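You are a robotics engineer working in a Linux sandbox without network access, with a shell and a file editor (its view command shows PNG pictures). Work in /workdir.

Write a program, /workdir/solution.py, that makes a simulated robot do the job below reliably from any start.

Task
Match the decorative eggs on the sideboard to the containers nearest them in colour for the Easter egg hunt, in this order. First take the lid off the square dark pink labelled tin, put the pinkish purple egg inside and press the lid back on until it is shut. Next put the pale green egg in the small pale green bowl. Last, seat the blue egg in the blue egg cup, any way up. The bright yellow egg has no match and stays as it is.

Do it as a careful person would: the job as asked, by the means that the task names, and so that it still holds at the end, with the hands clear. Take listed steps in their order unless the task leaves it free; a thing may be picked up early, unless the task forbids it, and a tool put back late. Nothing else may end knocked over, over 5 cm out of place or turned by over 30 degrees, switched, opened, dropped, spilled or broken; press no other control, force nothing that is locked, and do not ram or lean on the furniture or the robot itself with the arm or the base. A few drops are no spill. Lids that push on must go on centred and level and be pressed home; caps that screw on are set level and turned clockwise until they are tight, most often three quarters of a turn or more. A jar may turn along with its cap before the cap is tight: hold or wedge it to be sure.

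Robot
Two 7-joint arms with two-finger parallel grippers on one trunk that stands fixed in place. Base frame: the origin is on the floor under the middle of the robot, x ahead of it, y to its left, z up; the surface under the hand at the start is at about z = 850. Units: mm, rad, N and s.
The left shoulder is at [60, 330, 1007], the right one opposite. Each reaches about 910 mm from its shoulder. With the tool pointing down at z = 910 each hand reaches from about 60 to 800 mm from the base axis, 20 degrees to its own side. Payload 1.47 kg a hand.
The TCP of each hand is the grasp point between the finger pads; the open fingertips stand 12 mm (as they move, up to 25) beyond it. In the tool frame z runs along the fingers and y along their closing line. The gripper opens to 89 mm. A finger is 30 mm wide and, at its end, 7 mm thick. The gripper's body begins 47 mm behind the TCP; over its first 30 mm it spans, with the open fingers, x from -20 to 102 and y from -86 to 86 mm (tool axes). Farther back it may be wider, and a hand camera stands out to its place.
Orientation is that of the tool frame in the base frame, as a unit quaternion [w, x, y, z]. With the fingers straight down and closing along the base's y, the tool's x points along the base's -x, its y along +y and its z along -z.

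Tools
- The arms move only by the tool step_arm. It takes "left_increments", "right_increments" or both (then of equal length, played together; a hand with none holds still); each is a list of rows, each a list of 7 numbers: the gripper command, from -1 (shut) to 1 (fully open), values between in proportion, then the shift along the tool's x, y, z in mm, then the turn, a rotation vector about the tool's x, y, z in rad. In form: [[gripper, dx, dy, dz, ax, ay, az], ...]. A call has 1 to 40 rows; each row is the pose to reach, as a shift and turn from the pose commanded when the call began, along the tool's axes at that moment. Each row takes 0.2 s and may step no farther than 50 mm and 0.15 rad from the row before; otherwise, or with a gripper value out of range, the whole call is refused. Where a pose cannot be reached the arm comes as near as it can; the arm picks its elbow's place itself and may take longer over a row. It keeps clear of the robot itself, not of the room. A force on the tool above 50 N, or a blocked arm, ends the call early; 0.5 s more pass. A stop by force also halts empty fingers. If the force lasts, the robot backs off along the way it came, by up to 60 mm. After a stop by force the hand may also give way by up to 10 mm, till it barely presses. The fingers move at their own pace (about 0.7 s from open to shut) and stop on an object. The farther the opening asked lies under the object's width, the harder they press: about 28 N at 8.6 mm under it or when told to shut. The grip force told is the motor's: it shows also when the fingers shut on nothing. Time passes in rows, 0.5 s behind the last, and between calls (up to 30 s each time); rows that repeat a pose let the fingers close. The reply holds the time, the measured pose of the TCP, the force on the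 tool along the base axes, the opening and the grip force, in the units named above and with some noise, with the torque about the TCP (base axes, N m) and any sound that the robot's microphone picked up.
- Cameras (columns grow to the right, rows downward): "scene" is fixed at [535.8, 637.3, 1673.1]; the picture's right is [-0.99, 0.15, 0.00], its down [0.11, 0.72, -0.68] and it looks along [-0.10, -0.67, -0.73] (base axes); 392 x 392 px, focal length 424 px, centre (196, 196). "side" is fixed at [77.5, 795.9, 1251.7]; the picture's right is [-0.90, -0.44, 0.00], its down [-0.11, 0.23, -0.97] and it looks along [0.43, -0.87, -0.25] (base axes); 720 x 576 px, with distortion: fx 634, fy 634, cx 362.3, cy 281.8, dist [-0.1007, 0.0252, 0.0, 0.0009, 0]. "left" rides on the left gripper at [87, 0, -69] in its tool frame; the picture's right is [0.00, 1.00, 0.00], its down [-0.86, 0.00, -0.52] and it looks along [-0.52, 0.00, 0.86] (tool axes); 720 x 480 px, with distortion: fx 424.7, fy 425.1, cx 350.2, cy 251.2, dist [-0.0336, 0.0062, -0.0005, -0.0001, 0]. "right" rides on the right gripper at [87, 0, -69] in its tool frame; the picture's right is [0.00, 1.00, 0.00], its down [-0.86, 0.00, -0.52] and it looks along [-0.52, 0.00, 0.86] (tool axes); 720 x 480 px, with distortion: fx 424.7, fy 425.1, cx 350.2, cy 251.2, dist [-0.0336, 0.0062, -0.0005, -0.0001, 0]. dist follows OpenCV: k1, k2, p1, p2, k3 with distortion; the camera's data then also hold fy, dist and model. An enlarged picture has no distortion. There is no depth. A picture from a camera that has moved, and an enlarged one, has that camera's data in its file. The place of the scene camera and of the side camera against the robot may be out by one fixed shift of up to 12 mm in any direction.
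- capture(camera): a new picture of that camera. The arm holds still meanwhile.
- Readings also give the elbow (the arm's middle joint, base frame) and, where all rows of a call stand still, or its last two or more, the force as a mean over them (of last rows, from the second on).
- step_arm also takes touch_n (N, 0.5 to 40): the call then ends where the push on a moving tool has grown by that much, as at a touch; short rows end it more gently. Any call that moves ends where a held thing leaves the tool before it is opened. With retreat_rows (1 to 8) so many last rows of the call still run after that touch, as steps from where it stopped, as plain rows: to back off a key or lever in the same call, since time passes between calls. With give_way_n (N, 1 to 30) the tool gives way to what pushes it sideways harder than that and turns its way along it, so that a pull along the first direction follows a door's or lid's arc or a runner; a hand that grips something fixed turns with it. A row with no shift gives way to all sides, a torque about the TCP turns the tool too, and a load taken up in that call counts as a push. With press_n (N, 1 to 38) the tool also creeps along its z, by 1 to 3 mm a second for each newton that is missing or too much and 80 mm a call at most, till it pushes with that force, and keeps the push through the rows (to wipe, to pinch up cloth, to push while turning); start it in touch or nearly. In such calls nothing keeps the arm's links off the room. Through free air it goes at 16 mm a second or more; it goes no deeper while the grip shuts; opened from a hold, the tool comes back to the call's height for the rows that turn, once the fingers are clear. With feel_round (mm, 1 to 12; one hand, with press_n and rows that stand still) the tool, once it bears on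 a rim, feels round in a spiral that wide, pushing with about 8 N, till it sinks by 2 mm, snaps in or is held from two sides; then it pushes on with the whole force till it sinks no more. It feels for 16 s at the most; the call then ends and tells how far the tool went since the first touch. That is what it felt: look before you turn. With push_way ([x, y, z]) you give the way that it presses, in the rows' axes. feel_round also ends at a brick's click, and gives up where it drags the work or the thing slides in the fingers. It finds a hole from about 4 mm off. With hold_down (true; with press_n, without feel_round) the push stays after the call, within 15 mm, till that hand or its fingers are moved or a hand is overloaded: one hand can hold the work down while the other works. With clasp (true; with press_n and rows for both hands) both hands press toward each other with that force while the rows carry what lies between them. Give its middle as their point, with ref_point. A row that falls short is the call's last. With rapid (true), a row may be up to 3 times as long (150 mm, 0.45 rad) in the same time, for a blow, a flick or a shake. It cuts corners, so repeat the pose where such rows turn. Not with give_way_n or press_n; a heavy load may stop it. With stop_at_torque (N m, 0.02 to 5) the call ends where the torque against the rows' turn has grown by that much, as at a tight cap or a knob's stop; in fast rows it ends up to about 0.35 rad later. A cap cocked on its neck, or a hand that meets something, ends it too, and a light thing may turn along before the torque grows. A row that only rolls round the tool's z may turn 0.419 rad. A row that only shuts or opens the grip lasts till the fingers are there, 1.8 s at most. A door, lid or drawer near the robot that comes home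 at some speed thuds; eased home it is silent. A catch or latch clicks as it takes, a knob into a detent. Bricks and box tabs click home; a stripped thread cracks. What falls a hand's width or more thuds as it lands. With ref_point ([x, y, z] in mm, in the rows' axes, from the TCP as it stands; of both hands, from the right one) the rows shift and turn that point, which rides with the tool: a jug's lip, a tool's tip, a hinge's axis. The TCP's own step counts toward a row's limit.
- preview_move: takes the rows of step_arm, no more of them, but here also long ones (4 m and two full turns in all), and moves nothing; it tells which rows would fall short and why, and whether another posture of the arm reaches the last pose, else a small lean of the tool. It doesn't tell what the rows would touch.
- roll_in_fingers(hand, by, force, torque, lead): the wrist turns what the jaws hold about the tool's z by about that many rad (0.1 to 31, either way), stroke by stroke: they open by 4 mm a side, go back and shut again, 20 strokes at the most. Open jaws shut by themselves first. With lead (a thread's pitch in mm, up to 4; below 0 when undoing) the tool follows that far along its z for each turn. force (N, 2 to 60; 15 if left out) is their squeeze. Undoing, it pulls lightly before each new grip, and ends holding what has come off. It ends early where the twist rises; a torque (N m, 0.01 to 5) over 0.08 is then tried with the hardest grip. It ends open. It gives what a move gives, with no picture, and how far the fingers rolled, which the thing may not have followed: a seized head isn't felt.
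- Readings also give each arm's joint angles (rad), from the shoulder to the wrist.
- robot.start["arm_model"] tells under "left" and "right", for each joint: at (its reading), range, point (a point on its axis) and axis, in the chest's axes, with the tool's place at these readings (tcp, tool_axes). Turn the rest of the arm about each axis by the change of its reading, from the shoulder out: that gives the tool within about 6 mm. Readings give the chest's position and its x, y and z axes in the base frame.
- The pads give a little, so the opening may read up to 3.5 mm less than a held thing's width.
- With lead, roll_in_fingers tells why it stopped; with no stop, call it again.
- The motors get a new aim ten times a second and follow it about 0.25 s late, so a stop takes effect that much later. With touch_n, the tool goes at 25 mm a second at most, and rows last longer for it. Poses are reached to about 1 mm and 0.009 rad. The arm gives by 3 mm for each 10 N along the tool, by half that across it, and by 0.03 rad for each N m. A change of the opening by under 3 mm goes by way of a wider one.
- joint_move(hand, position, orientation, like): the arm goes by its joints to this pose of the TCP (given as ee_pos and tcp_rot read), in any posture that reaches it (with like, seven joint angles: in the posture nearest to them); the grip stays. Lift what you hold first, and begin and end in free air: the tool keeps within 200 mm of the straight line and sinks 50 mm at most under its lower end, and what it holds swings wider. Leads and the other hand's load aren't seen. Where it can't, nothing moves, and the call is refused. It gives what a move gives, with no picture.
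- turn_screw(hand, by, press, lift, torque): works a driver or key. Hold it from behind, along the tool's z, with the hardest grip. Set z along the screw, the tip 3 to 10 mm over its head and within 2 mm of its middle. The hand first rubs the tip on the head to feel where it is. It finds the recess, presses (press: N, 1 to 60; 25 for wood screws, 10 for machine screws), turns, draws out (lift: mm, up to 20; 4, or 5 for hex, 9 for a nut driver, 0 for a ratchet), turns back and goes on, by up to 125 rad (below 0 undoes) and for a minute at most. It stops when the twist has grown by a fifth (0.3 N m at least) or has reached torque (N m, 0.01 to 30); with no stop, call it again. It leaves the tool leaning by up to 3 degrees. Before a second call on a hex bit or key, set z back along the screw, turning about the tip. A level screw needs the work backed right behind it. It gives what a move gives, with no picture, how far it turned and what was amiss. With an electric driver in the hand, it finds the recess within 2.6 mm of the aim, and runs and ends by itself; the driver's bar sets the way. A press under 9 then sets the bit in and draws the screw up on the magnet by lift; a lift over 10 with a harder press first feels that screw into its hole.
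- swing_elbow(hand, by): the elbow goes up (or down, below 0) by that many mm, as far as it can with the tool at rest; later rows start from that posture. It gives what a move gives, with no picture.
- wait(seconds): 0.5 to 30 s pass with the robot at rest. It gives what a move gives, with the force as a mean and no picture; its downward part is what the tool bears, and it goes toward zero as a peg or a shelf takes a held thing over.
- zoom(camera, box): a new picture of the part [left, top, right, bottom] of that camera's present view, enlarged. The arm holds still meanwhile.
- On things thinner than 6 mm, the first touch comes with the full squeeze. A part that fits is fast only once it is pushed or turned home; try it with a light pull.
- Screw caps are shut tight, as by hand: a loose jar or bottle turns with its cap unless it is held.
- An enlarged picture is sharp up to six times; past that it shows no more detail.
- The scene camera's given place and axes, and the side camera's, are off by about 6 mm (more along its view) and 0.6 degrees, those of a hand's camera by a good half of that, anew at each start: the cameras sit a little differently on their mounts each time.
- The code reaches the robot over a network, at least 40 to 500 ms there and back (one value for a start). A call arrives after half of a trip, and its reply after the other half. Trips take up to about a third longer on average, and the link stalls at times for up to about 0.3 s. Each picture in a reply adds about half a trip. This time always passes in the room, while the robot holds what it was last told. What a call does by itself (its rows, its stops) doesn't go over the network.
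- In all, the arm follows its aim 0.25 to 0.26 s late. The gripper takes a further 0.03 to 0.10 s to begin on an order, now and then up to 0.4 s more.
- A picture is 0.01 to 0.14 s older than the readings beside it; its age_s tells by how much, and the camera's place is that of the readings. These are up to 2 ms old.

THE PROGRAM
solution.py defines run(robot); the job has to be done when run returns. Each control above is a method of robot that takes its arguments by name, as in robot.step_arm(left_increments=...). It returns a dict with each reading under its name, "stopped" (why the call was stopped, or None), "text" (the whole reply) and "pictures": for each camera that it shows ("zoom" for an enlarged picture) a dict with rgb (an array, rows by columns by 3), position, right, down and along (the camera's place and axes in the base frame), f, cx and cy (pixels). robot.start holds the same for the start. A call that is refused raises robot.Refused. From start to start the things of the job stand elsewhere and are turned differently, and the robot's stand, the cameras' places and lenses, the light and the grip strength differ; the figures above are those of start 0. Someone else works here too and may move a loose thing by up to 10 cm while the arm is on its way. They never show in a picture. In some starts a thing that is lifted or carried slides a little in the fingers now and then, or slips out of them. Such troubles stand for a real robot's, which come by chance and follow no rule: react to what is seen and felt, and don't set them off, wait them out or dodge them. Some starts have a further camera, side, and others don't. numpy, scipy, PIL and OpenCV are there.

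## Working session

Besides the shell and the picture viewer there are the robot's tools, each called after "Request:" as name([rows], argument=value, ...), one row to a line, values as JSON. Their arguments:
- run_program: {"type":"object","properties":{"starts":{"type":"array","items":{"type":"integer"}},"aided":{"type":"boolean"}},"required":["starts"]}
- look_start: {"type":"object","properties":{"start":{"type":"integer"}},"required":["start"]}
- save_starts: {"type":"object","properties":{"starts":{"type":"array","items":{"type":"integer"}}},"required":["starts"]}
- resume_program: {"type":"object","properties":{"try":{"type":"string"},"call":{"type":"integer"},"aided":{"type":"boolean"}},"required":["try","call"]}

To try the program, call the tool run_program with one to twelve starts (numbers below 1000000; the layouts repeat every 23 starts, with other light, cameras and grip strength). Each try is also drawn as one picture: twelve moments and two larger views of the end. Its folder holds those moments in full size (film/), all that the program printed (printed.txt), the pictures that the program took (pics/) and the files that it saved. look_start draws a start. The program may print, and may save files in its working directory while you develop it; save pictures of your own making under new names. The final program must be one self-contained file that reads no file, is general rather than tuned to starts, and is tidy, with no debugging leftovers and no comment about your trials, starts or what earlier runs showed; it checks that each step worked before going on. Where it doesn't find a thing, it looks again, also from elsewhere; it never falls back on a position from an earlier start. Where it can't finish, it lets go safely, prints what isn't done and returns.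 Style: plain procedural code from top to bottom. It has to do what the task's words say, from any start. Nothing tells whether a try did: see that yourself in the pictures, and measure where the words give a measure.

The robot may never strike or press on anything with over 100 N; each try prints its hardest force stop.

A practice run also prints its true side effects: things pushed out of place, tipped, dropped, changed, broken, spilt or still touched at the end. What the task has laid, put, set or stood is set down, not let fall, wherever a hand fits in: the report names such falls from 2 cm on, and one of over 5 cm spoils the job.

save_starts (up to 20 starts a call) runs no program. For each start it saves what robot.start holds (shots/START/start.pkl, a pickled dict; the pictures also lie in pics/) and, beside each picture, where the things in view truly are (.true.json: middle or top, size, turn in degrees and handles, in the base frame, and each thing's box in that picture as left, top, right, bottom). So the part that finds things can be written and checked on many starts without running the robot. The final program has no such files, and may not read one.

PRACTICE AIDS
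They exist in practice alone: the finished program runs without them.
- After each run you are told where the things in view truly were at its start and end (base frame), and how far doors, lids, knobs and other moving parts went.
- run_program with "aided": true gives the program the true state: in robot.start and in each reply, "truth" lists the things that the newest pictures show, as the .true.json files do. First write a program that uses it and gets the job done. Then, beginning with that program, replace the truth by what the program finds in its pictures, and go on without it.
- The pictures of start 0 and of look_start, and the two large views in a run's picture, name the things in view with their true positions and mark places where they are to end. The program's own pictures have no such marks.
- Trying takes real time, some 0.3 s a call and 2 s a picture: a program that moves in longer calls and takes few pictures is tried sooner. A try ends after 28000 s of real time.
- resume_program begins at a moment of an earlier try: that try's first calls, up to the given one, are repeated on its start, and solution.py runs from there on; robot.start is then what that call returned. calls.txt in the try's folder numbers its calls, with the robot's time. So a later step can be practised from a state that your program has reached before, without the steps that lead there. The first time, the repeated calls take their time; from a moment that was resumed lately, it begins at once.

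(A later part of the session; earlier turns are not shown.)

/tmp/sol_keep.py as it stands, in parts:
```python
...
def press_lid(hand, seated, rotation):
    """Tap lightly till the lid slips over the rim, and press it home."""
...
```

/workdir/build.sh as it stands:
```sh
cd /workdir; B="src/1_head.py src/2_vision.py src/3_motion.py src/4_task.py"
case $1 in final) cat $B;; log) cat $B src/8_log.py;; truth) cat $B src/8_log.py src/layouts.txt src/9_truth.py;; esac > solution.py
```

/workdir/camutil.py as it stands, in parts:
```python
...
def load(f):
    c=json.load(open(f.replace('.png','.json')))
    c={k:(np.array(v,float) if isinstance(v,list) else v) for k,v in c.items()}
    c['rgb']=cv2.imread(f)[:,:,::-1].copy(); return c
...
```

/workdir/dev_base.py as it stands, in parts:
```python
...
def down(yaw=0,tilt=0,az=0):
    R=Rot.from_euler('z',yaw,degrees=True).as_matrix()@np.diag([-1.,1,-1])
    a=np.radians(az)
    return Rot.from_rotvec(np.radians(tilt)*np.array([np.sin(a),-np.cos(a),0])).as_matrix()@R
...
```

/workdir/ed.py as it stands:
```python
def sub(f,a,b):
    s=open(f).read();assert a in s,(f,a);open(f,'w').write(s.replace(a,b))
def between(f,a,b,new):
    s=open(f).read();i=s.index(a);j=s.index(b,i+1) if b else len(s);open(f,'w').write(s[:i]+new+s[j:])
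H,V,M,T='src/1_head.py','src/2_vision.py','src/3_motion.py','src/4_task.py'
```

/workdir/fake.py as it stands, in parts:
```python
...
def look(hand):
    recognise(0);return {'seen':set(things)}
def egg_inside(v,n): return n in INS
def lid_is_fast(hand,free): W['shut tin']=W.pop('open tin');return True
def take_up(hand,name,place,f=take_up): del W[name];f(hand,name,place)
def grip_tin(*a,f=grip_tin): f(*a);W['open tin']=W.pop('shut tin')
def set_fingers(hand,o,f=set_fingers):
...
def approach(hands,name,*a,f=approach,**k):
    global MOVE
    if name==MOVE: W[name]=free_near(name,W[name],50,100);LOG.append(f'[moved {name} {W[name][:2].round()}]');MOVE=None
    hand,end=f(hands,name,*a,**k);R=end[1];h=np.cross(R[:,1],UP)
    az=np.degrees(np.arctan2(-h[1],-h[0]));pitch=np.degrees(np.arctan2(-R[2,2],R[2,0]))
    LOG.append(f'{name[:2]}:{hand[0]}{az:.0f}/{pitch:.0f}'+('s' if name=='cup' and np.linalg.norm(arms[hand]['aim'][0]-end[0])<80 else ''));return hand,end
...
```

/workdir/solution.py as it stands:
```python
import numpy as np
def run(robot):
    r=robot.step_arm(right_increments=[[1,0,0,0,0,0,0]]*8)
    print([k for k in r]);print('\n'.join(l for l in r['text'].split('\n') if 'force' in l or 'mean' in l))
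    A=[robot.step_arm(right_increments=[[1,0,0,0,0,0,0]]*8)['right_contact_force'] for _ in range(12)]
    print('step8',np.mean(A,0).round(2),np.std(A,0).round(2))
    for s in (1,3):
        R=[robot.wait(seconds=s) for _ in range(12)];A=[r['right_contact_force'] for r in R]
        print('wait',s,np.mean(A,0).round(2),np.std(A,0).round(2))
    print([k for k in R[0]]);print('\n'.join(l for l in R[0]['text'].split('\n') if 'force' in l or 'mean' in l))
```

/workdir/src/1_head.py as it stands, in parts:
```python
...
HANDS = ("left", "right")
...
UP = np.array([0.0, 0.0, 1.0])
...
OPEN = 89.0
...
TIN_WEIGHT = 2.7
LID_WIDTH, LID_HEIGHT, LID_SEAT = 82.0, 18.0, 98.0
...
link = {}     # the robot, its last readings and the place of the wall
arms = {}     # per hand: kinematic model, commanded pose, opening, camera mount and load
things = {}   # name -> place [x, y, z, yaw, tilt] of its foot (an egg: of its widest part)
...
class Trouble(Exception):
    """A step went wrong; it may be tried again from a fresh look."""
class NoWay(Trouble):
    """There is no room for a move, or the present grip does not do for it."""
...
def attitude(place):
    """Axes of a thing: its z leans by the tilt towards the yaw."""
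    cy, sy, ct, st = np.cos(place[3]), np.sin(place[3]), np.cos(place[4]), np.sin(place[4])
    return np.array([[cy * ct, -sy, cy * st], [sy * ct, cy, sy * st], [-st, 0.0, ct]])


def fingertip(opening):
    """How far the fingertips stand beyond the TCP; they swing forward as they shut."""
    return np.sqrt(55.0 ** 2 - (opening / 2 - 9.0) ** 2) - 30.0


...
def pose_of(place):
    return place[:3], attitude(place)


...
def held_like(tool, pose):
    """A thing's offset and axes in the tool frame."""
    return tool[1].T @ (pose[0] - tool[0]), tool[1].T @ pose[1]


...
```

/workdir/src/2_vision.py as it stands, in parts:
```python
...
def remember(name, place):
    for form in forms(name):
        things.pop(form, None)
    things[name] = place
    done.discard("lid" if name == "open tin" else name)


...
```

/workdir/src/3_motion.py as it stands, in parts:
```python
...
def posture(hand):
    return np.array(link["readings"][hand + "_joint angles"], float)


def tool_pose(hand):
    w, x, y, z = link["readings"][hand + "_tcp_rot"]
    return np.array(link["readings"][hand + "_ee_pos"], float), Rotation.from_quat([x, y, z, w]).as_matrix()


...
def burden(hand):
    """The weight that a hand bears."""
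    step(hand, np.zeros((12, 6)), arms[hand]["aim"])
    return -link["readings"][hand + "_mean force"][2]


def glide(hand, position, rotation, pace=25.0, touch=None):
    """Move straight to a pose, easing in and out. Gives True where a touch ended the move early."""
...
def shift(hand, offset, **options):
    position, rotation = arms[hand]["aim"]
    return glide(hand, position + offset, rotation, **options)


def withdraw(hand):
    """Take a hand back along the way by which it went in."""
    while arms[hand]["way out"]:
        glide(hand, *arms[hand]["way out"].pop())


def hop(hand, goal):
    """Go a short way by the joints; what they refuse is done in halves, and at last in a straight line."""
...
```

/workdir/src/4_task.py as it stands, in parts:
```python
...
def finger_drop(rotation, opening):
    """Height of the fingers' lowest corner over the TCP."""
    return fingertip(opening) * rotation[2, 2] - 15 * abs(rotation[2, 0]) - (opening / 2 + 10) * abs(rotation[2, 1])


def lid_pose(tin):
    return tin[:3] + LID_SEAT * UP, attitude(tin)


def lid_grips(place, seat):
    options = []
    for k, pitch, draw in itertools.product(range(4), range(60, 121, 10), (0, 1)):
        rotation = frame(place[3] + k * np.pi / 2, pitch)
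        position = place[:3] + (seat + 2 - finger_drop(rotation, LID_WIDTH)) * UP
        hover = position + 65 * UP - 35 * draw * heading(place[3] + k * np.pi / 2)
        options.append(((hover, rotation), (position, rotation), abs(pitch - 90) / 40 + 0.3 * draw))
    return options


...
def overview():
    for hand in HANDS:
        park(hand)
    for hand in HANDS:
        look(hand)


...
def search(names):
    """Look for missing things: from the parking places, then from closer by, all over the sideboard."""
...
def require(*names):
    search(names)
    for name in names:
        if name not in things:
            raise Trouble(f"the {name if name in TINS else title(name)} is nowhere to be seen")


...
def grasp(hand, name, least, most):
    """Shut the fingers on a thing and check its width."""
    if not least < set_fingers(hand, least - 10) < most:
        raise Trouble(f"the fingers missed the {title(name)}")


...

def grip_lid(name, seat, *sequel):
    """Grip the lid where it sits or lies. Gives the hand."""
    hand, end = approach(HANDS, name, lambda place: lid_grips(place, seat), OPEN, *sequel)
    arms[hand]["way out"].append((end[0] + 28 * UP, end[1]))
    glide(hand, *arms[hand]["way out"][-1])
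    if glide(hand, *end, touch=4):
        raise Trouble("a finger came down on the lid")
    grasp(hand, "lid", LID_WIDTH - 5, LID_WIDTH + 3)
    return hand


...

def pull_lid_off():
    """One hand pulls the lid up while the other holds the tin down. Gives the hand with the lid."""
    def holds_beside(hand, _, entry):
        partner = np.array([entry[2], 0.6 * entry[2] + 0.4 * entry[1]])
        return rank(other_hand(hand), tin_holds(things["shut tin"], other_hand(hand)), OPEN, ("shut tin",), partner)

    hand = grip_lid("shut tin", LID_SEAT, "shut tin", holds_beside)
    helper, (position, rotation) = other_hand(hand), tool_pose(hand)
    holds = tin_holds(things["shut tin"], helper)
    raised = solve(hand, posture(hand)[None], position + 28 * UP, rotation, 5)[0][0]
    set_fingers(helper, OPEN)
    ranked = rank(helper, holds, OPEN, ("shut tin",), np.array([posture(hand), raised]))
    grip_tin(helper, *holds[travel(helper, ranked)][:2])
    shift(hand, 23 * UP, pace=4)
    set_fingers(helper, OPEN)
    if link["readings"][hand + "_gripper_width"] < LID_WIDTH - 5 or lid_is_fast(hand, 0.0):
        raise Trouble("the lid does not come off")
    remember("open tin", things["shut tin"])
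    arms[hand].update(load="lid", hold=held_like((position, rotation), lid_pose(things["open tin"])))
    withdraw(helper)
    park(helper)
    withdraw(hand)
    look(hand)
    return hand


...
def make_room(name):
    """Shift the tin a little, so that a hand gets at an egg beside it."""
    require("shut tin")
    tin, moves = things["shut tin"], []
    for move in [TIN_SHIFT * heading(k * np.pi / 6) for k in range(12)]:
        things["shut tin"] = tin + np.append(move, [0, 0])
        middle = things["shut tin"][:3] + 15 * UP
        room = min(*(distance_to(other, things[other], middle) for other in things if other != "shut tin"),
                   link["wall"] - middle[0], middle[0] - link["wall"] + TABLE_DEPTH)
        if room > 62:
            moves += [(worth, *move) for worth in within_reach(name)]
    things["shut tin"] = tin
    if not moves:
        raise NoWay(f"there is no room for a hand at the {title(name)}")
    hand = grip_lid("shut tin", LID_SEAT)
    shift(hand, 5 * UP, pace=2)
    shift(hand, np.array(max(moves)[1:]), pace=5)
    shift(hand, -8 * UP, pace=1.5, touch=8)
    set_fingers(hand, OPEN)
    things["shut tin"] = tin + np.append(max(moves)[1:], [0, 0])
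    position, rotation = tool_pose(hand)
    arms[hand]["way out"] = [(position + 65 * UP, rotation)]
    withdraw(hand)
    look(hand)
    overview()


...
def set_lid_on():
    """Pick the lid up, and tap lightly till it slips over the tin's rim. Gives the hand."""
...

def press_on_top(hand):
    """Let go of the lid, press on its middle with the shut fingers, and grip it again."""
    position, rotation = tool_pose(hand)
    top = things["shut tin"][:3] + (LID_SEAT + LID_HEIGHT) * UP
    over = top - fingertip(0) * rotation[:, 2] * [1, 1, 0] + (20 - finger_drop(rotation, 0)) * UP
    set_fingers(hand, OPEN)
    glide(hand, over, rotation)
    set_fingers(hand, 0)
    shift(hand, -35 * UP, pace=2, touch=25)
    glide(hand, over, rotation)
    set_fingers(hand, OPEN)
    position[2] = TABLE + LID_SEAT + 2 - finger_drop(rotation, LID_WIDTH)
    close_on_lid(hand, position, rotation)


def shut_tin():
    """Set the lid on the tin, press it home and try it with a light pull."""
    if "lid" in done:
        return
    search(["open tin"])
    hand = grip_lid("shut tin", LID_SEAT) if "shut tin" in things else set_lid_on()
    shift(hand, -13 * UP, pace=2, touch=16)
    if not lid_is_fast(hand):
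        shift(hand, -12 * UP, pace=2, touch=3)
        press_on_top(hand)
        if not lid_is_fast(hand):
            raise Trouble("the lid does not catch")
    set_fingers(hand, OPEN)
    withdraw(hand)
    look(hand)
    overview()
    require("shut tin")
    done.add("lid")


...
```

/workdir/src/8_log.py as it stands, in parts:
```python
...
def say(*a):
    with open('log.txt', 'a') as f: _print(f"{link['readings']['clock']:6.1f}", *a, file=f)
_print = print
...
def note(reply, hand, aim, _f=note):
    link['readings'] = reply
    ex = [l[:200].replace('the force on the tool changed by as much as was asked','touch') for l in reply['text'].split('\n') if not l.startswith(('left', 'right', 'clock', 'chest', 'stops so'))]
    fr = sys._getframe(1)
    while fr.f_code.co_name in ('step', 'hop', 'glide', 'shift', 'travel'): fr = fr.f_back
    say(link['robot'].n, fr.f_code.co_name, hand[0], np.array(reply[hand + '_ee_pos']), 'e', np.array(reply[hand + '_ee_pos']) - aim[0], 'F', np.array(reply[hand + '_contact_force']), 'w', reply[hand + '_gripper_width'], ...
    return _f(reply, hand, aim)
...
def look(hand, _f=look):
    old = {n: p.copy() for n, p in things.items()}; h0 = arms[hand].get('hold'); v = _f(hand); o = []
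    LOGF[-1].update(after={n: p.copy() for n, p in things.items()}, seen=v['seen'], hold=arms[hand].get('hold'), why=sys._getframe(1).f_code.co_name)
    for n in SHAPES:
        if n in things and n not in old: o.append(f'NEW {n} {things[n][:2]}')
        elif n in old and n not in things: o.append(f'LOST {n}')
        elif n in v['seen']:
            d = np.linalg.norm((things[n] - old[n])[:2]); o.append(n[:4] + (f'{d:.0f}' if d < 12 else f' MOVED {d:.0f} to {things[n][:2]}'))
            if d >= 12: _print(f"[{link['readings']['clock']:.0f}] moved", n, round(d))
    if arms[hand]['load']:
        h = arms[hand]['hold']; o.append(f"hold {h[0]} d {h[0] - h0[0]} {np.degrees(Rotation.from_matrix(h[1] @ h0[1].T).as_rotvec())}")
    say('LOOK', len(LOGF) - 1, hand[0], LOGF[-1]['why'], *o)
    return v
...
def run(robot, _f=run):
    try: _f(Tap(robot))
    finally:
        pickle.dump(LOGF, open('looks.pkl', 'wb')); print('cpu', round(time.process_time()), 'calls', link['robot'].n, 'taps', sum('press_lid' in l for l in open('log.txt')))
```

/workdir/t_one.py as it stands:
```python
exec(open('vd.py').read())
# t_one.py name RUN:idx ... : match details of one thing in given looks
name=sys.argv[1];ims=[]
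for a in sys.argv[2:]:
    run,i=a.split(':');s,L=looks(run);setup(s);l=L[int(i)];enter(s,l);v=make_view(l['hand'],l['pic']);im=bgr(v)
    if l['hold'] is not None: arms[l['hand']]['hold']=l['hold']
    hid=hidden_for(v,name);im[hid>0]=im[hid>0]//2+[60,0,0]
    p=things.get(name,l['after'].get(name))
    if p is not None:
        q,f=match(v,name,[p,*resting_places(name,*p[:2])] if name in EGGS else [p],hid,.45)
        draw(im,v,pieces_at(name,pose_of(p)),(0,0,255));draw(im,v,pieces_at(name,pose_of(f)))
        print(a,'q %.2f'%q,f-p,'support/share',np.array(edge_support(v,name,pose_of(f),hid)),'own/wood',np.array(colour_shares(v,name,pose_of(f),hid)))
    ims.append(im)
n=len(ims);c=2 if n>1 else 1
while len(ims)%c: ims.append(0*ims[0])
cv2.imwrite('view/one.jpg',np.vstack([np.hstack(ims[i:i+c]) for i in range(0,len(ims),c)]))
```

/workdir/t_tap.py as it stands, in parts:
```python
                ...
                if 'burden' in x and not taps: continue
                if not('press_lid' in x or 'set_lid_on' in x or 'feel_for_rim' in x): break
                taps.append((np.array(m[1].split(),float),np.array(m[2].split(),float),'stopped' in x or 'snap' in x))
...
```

```bash
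cd /workdir && cat > /tmp/e3.py <<'E'
exec(open('ed.py').read())
sub(T,'''def lid_pose(tin):
    return tin[:3] + LID_SEAT * UP, attitude(tin)


''','')
sub(T,'''def lid_grips(place, seat):
''','''def lid_grip_height(rotation):
    """Height of the TCP over the lid's lower edge, when the fingers end just short of that."""
    return 2 - finger_drop(rotation, LID_WIDTH)


def lid_grips(place, seat):
''')
sub(T,'position = place[:3] + (seat + 2 - finger_drop(rotation, LID_WIDTH)) * UP','position = place[:3] + (seat + lid_grip_height(rotation)) * UP')
between(T,'def grip_lid','def grip_tin','''def close_on_lid(hand, position, rotation):
    if glide(hand, position, rotation, touch=4):
        raise Trouble("a finger came down on the lid")
    grasp(hand, "lid", LID_WIDTH - 5, LID_WIDTH + 3)


def grip_lid(name, seat, *sequel):
    """Grip the lid where it sits or lies. Gives the hand."""
    hand, end = approach(HANDS, name, lambda place: lid_grips(place, seat), OPEN, *sequel)
    arms[hand]["way out"].append((end[0] + 28 * UP, end[1]))
    glide(hand, *arms[hand]["way out"][-1])
    close_on_lid(hand, *end)
    return hand


''')
between(T,'def lid_is_fast','def pull_lid_off','''def lid_is_fast(hand):
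    """Lift the gripped lid a little: a lid that is shut takes the tin along, which is then set down again."""
    shift(hand, 5 * UP, pace=2)
    fast = burden(hand) > TIN_WEIGHT / 2
    if fast:
        shift(hand, -40 * UP, pace=2, touch=5)
    return fast


def keep_lid(hand):
    """The lid that a hand has gripped on the tin is loose, and so becomes its load."""
    remember("open tin", things["shut tin"])
    tool, place = tool_pose(hand), things["open tin"].copy()
    place[2] = tool[0][2] - lid_grip_height(tool[1])
    arms[hand].update(load="lid", hold=held_like(tool, pose_of(place)))


''')
sub(T,'holds the tin down. Gives the hand with the lid."""','holds the tin down."""')
sub(T,'''lid_is_fast(hand, 0.0):
        raise Trouble("the lid does not come off")
    remember("open tin", things["shut tin"])
    arms[hand].update(load="lid", hold=held_like((position, rotation), lid_pose(things["open tin"])))
''','''lid_is_fast(hand):
        raise Trouble("the lid does not come off")
    keep_lid(hand)
''')
sub(T,'''    withdraw(hand)
    look(hand)
    return hand
''','''    withdraw(hand)
    look(hand)
''')
between(T,'def press_on_top','    set_fingers(hand, OPEN)\n    withdraw(hand)\n    look(hand)\n    overview()\n    require("shut tin")','''def press_lid(hand):
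    """Press the lid home by its sides, or else with shut fingers on its top. Gives whether it is fast."""
    shift(hand, -12 * UP, pace=2, touch=16)
    if lid_is_fast(hand):
        return True
    shift(hand, -12 * UP, pace=2, touch=3)
    rotation, seat = arms[hand]["aim"][1], things["shut tin"][:3] + LID_SEAT * UP
    over = seat - fingertip(0) * rotation[:, 2] * [1, 1, 0] + (LID_HEIGHT + 20 - finger_drop(rotation, 0)) * UP
    set_fingers(hand, OPEN)
    glide(hand, over, rotation)
    set_fingers(hand, 0)
    shift(hand, -35 * UP, pace=2, touch=25)
    glide(hand, over, rotation)
    set_fingers(hand, OPEN)
    close_on_lid(hand, seat + lid_grip_height(rotation) * UP, rotation)
    return lid_is_fast(hand)


def shut_tin():
    """Set the lid on the tin and press it home; a lid that is found on the tin is tried with a light pull."""
    if "lid" in done:
        return
    search(["open tin"])
    if "shut tin" in things:
        hand = grip_lid("shut tin", LID_SEAT)
        fast = lid_is_fast(hand)
    else:
        hand = set_lid_on()
        fast = press_lid(hand)
    if not fast:
        keep_lid(hand)
        raise NoWay("the lid is not shut")
''')
E
python3 /tmp/e3.py && sed -i 's/^def lid_is_fast(hand,free).*/def lid_is_fast(hand):\n    if "pink" not in INS: return False\n    W["shut tin"]=W.pop("open tin");return True/' fake.py && python3 - <<'E'
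s=open('/workdir/src/8_log.py').read()
s=s.replace("'F', np.array(reply[hand + '_contact_force'])","'F', np.array(reply.get(hand + '_mean force', reply[hand + '_contact_force']))")
s=s.replace("sum('press_lid' in l for l in open('log.txt'))","sum('set_lid_on' in l for l in open('log.txt')) // 2")
s=s.replace("def egg_inside","def hop(hand, goal, _f=hop):\n    _f(hand, goal)\n    if abs(posture(hand) - goal).max() > .2: say('STRAYED', np.round(goal, 2).tolist(), posture(hand).round(2).tolist()); _print('strayed', round(abs(posture(hand) - goal).max(), 2))\ndef egg_inside",1)
s=s.replace("('step', 'hop', 'glide', 'shift', 'travel')","('step', 'hop', 'glide', 'shift', 'travel', 'go_along')")
s=s.replace("""            if d >= 12: _print""","""            if d >= 12 and n != 'teapot' or d > 25: _print""")
s=s.replace("""    say('LOOK',""","""        if np.linalg.norm(h[0] - h0[0]) > 3 or abs(h[1] - h0[1]).max() > .1: _print(f"[{link['readings']['clock']:.0f}] slid", arms[hand]['load'], o[-1])
    say('LOOK',""")
open('/workdir/src/8_log.py','w').write(s)
E
python3 fake.py 0 15 && bash build.sh log && sed -i 's/shift(hand, -12 \* UP, pace=2, touch=16)/shift(hand, -12 * UP, pace=2, touch=3)/' solution.py
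```

```text
15 26s 96 39 sh:r-159/90 laid l pi:r-90/90 op:r-114/90 li:r60/90 op:r111/90 gr:r105/75 bo:r105/75 bl:l-90/115 cu:l-135/25
```

Request:
run_program(starts=[4,6], aided=true)

```text
start 4: the program ran to its end; ended at 297 s after 151 calls; force stops 0; side effects: none; picture: runs/020_start4/film.png
truly, at the start (base frame, mm): tea tin middle [449.0, -229.0, 906.0], turned -3.0 degrees; decorative egg middle [443.0, 150.0, 868.0], turned 180.0 degrees; decorative egg middle [607.0, -220.0, 872.0], turned 166.0 degrees; small bowl middle [695.0, 88.0, 873.0], turned -134.0 degrees; decorative egg middle [513.0, 50.0, 868.0], turned 180.0 degrees; egg cup middle [615.0, -59.0, 881.0], turned -101.0 degrees; lid middle [449.0, -229.0, 957.0], turned -3.0 degrees; table lamp switch middle [494.0, -470.0, 942.0], slid to -0.0 (shut 0.0, open 2.0); table lamp middle [578.0, -470.0, 1060.0], turned -90.0 degrees
truly, at the end (base frame, mm): tea tin middle [450.0, -227.0, 906.0], turned -3.0 degrees; decorative egg middle [452.0, -214.0, 872.0], turned 130.0 degrees; decorative egg middle [711.0, 71.0, 873.0], turned -145.0 degrees; small bowl middle [695.0, 88.0, 873.0], turned -134.0 degrees; decorative egg middle [615.0, -61.0, 905.0], turned -143.0 degrees; egg cup middle [615.0, -59.0, 881.0], turned -101.0 degrees; lid middle [450.0, -227.0, 957.0], turned -3.0 degrees; teapot lid middle [536.0, 347.0, 979.0], turned -120.0 degrees
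truly, parts that move: table lamp switch slides from 0 (shut) to 2 (open) mm: -0 at the start, -0 to -0 on the way, -0 at the end; top right sideboard drawer slides from 0 (shut) to 338 (open) mm: 0 at the start, 0 to 0 on the way, 0 at the end; top left sideboard drawer slides from 0 (shut) to 338 (open) mm: 0 at the start, 0 to 0 on the way, 0 at the end
[295] The job is done.
[295] cpu 40 calls 151 taps 1

start 6: the program ran to its end; ended at 316 s after 157 calls; force stops 0; side effects: none; picture: runs/020_start6/film.png
truly, at the start (base frame, mm): tea tin middle [461.0, -211.0, 906.0], turned -119.0 degrees; decorative egg middle [443.0, 200.0, 868.0], turned 180.0 degrees; decorative egg middle [558.0, -201.0, 872.0], turned 75.0 degrees; small bowl middle [718.0, 140.0, 873.0], turned -148.0 degrees; decorative egg middle [513.0, 100.0, 868.0], turned 180.0 degrees; egg cup middle [408.0, 102.0, 881.0], turned -37.0 degrees; lid middle [461.0, -211.0, 957.0], turned -119.0 degrees; table lamp switch middle [494.0, -420.0, 942.0], slid to -0.0 (shut 0.0, open 2.0); table lamp middle [578.0, -420.0, 1060.0], turned -90.0 degrees
truly, at the end (base frame, mm): tea tin middle [463.0, -211.0, 906.0], turned -118.0 degrees; decorative egg middle [469.0, -204.0, 872.0], turned -165.0 degrees; decorative egg middle [699.0, 130.0, 873.0], turned 159.0 degrees; small bowl middle [718.0, 140.0, 873.0], turned -148.0 degrees; decorative egg middle [408.0, 100.0, 905.0], turned 122.0 degrees; egg cup middle [408.0, 102.0, 881.0], turned -37.0 degrees; lid middle [463.0, -211.0, 957.0], turned -28.0 degrees
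truly, parts that move: table lamp switch slides from 0 (shut) to 2 (open) mm: -0 at the start, -0 to -0 on the way, -0 at the end; top right sideboard drawer slides from 0 (shut) to 338 (open) mm: 0 at the start, 0 to 0 on the way, 0 at the end; top left sideboard drawer slides from 0 (shut) to 338 (open) mm: 0 at the start, 0 to 0 on the way, 0 at the end
strayed 1.06
[314] The job is done.
[314] cpu 40 calls 157 taps 5
```

```bash
cd /workdir; c(){ sed -e 's/; the commanded pose now.*//' | cut -c1-200; }; grep -E 'press_lid|lid_is_fast|burden|close_on|set_lid_on' runs/020_start4/log.txt | c; grep -B3 -A3 STRAY runs/020_start6/log.txt | c; sed -i "s/'press_lid' in x or 'set_lid_on' in x or 'feel_for_rim' in x/'set_lid_on' in x/" t_tap.py; python3 t_tap.py 020_start{4,6}
```

```text
  19.4 9 close_on_lid r [ 449.8 -230.4  963.9] e [ 0.2 -1.  -0.8] F [ 0.4 -0.4  1.1] w 88.8
  40.6 20 lid_is_fast r [ 449.5 -229.6  992.8] e [-0.1 -0.2  0.1] F [-0.7  0.3  0.2] w 81.5
  43.8 21 burden r [ 449.6 -229.6  992.7] e [ 0.  -0.2 -0. ] F [ 0.2 -0.1  0. ] w 81.5
 137.7 70 close_on_lid r [454.5 -83.1 868.3] e [ 0.4 -0.6  1.6] F [-0.6  0.  -0.2] w 88.7
 150.6 78 set_lid_on r [ 450.6 -229.4  986.6] e [-0.4  0.2 -0.7] F [-0.6 -0.6  0.3] w 81.6
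 153.4 79 set_lid_on r [ 452.  -229.   971.7] e [1.  0.6 0.4] F [-0.1  0.2  0. ] w 81.6
 155.3 80 press_lid r [ 450.7 -229.2  967.4] e [-0.3  0.4  8.1] F [ 1.6 -0.8  0.2] w 81.6 stopped in row 6 (right hand): touch
 157.3 81 lid_is_fast r [ 451.5 -229.5  972.3] e [ 0.8 -0.3 -0.1] F [ 0.3 -0.1 -0.2] w 81.6
 160.4 82 burden r [ 451.4 -229.5  972.3] e [ 0.7 -0.3 -0.1] F [ 0.1  0.1 -0.1] w 81.6
 162.6 83 press_lid r [ 450.5 -229.6  967.4] e [-0.2 -0.4  7. ] F [-0.3  0.2  1.2] w 81.6 stopped in row 7 (right hand): touch
 165.7 85 press_lid r [ 453.3 -229.3 1009.8] e [ 2.6 -0.2 -0.5] F [ 0.4  0.3 -0.3] w 88.8
 173.7 87 press_lid r [ 452.3 -229.2  990.6] e [ 1.6 -0.1 15.3] F [-1.  -0.1  1.7] w 0.0 heard: snap stopped in row 26 (right hand): touch
 175.1 88 press_lid r [ 449.4 -231.3 1009.9] e [-1.3 -2.2 -0.4] F [0.5 0.3 1.1] w 0.0
 179.8 90 close_on_lid r [ 450.  -231.   964.3] e [-0.8 -2.  -0.6] F [-0.2 -0.3 -0.4] w 88.9
 183.4 92 lid_is_fast r [ 449.3 -229.7  967.4] e [-1.5 -0.7 -2.5] F [ 0.   0.9 -2.6] w 81.4
 186.5 93 burden r [ 449.2 -229.7  967.4] e [-1.6 -0.7 -2.5] F [-0.   0.1 -2.5] w 81.4
 189.4 94 lid_is_fast r [ 450.  -229.6  965.1] e [-0.8 -0.6 35.2] F [0.3 1.6 0.1] w 81.4 stopped in row 10 (right hand): touch
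  71.7 34 park r [ 328.4   14.2 1113.4] e [-0.  -0.   0.2] F [-0.9 -0.1  0.3] w 88.6
  73.9 35 park r [ 203.7  -85.3 1244.4] e [-0.3  0.2  0.2] F [ 0.   0.4 -0.2] w 88.6
  76.8 36 park r [ 229.5 -229.8 1269.5] e [-0.5  0.2 -0.5] F [-0.4  0.2  0.3] w 88.6
  76.8 STRAYED [2.3, -0.98, -0.39, 1.58, -0.5, 2.44, -1.47] [1.23, -0.7, -0.26, 1.66, -0.2, 2.15, -2.22]
  76.8 LOOK 5 l overview bowl1 teap1 cup3 lid3 pink3 blue5 gree5 yell4
  76.8 LOOK 6 r overview lamp0 cup3 open2 lid3 pink3 blue4 yell4
  84.0 39 set_fingers r [ 229.7 -229.6 1269.5] e [-0.3  0.4 -0.5] F [ 0.1 -0.3  0.1] w 62.0
020_start4 r hold [ 0.58 -0.19 18.3 ] tap 1 [0.63 1.01] 0 tin err [0.03 0.77] lid err [ 0.37 -0.52] z -0.3 yaw -0.3 lidyaw -0.3
020_start6 r hold [ 3.81 -0.78 18.92] tap 5 [-0.38 -1.37] 0 tin err [-0.01  0.89] lid err [-0.21 -1.11] z -0.3 yaw -0.4 lidyaw -0.0
[ 0.12 -0.18] [0.5  1.19]
```

View /workdir/runs/020_start4/film.png

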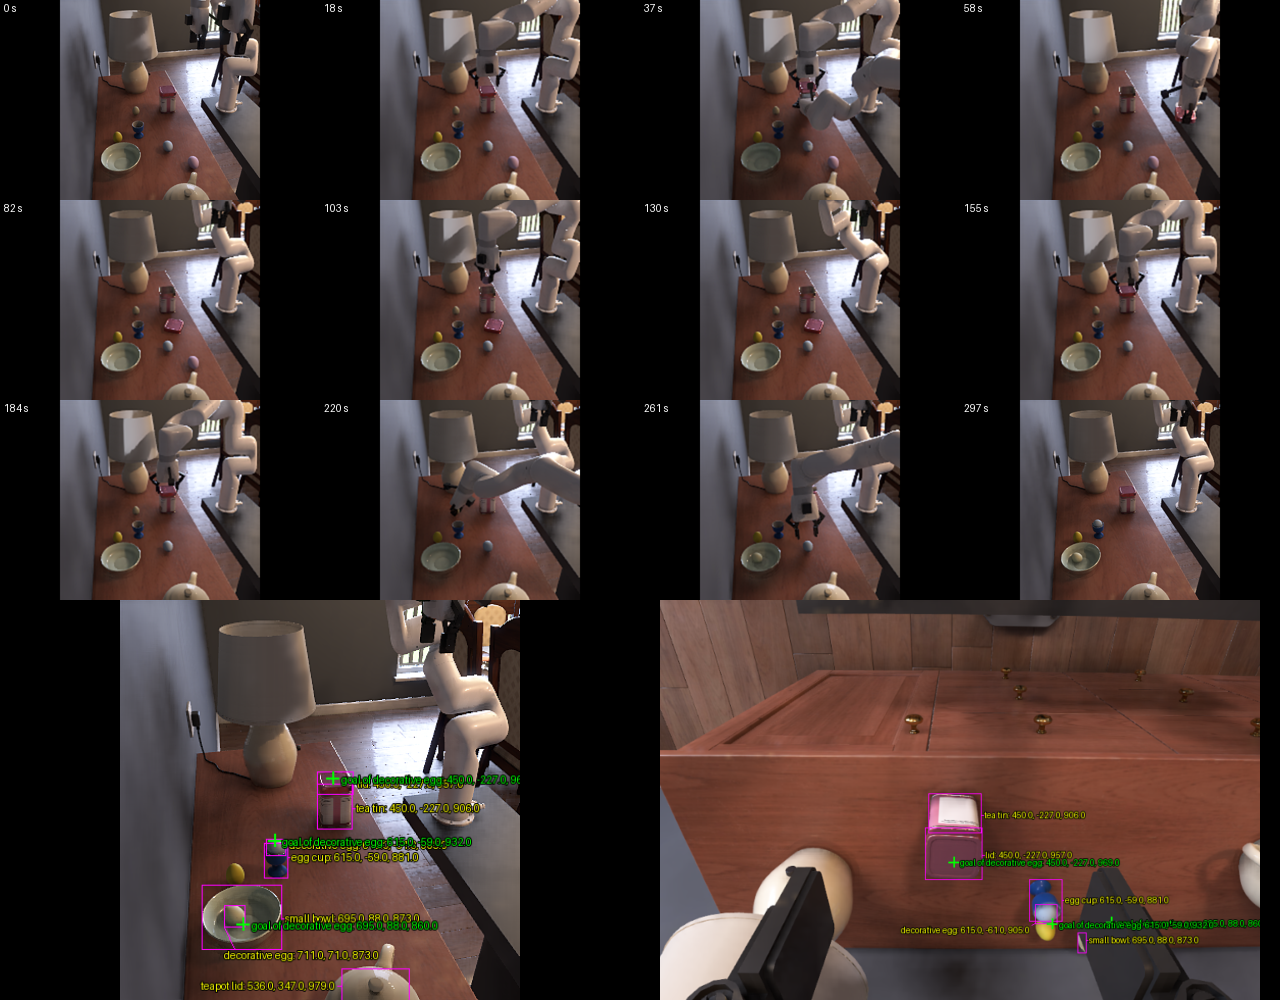

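```bash
cd /workdir && sed -i 's/    shift(hand, 5 \* UP, pace=2)\n    fast/XX/' src/4_task.py && python3 - <<'E'
exec(open('ed.py').read())
sub(T,'''    shift(hand, 5 * UP, pace=2)
    fast =''','''    shift(hand, 7 * UP, pace=2)
    fast =''')
sub(T,'shift(hand, 23 * UP, pace=4)','shift(hand, 22 * UP, pace=4)')
E
bash build.sh log
```

```text
(no output)
```

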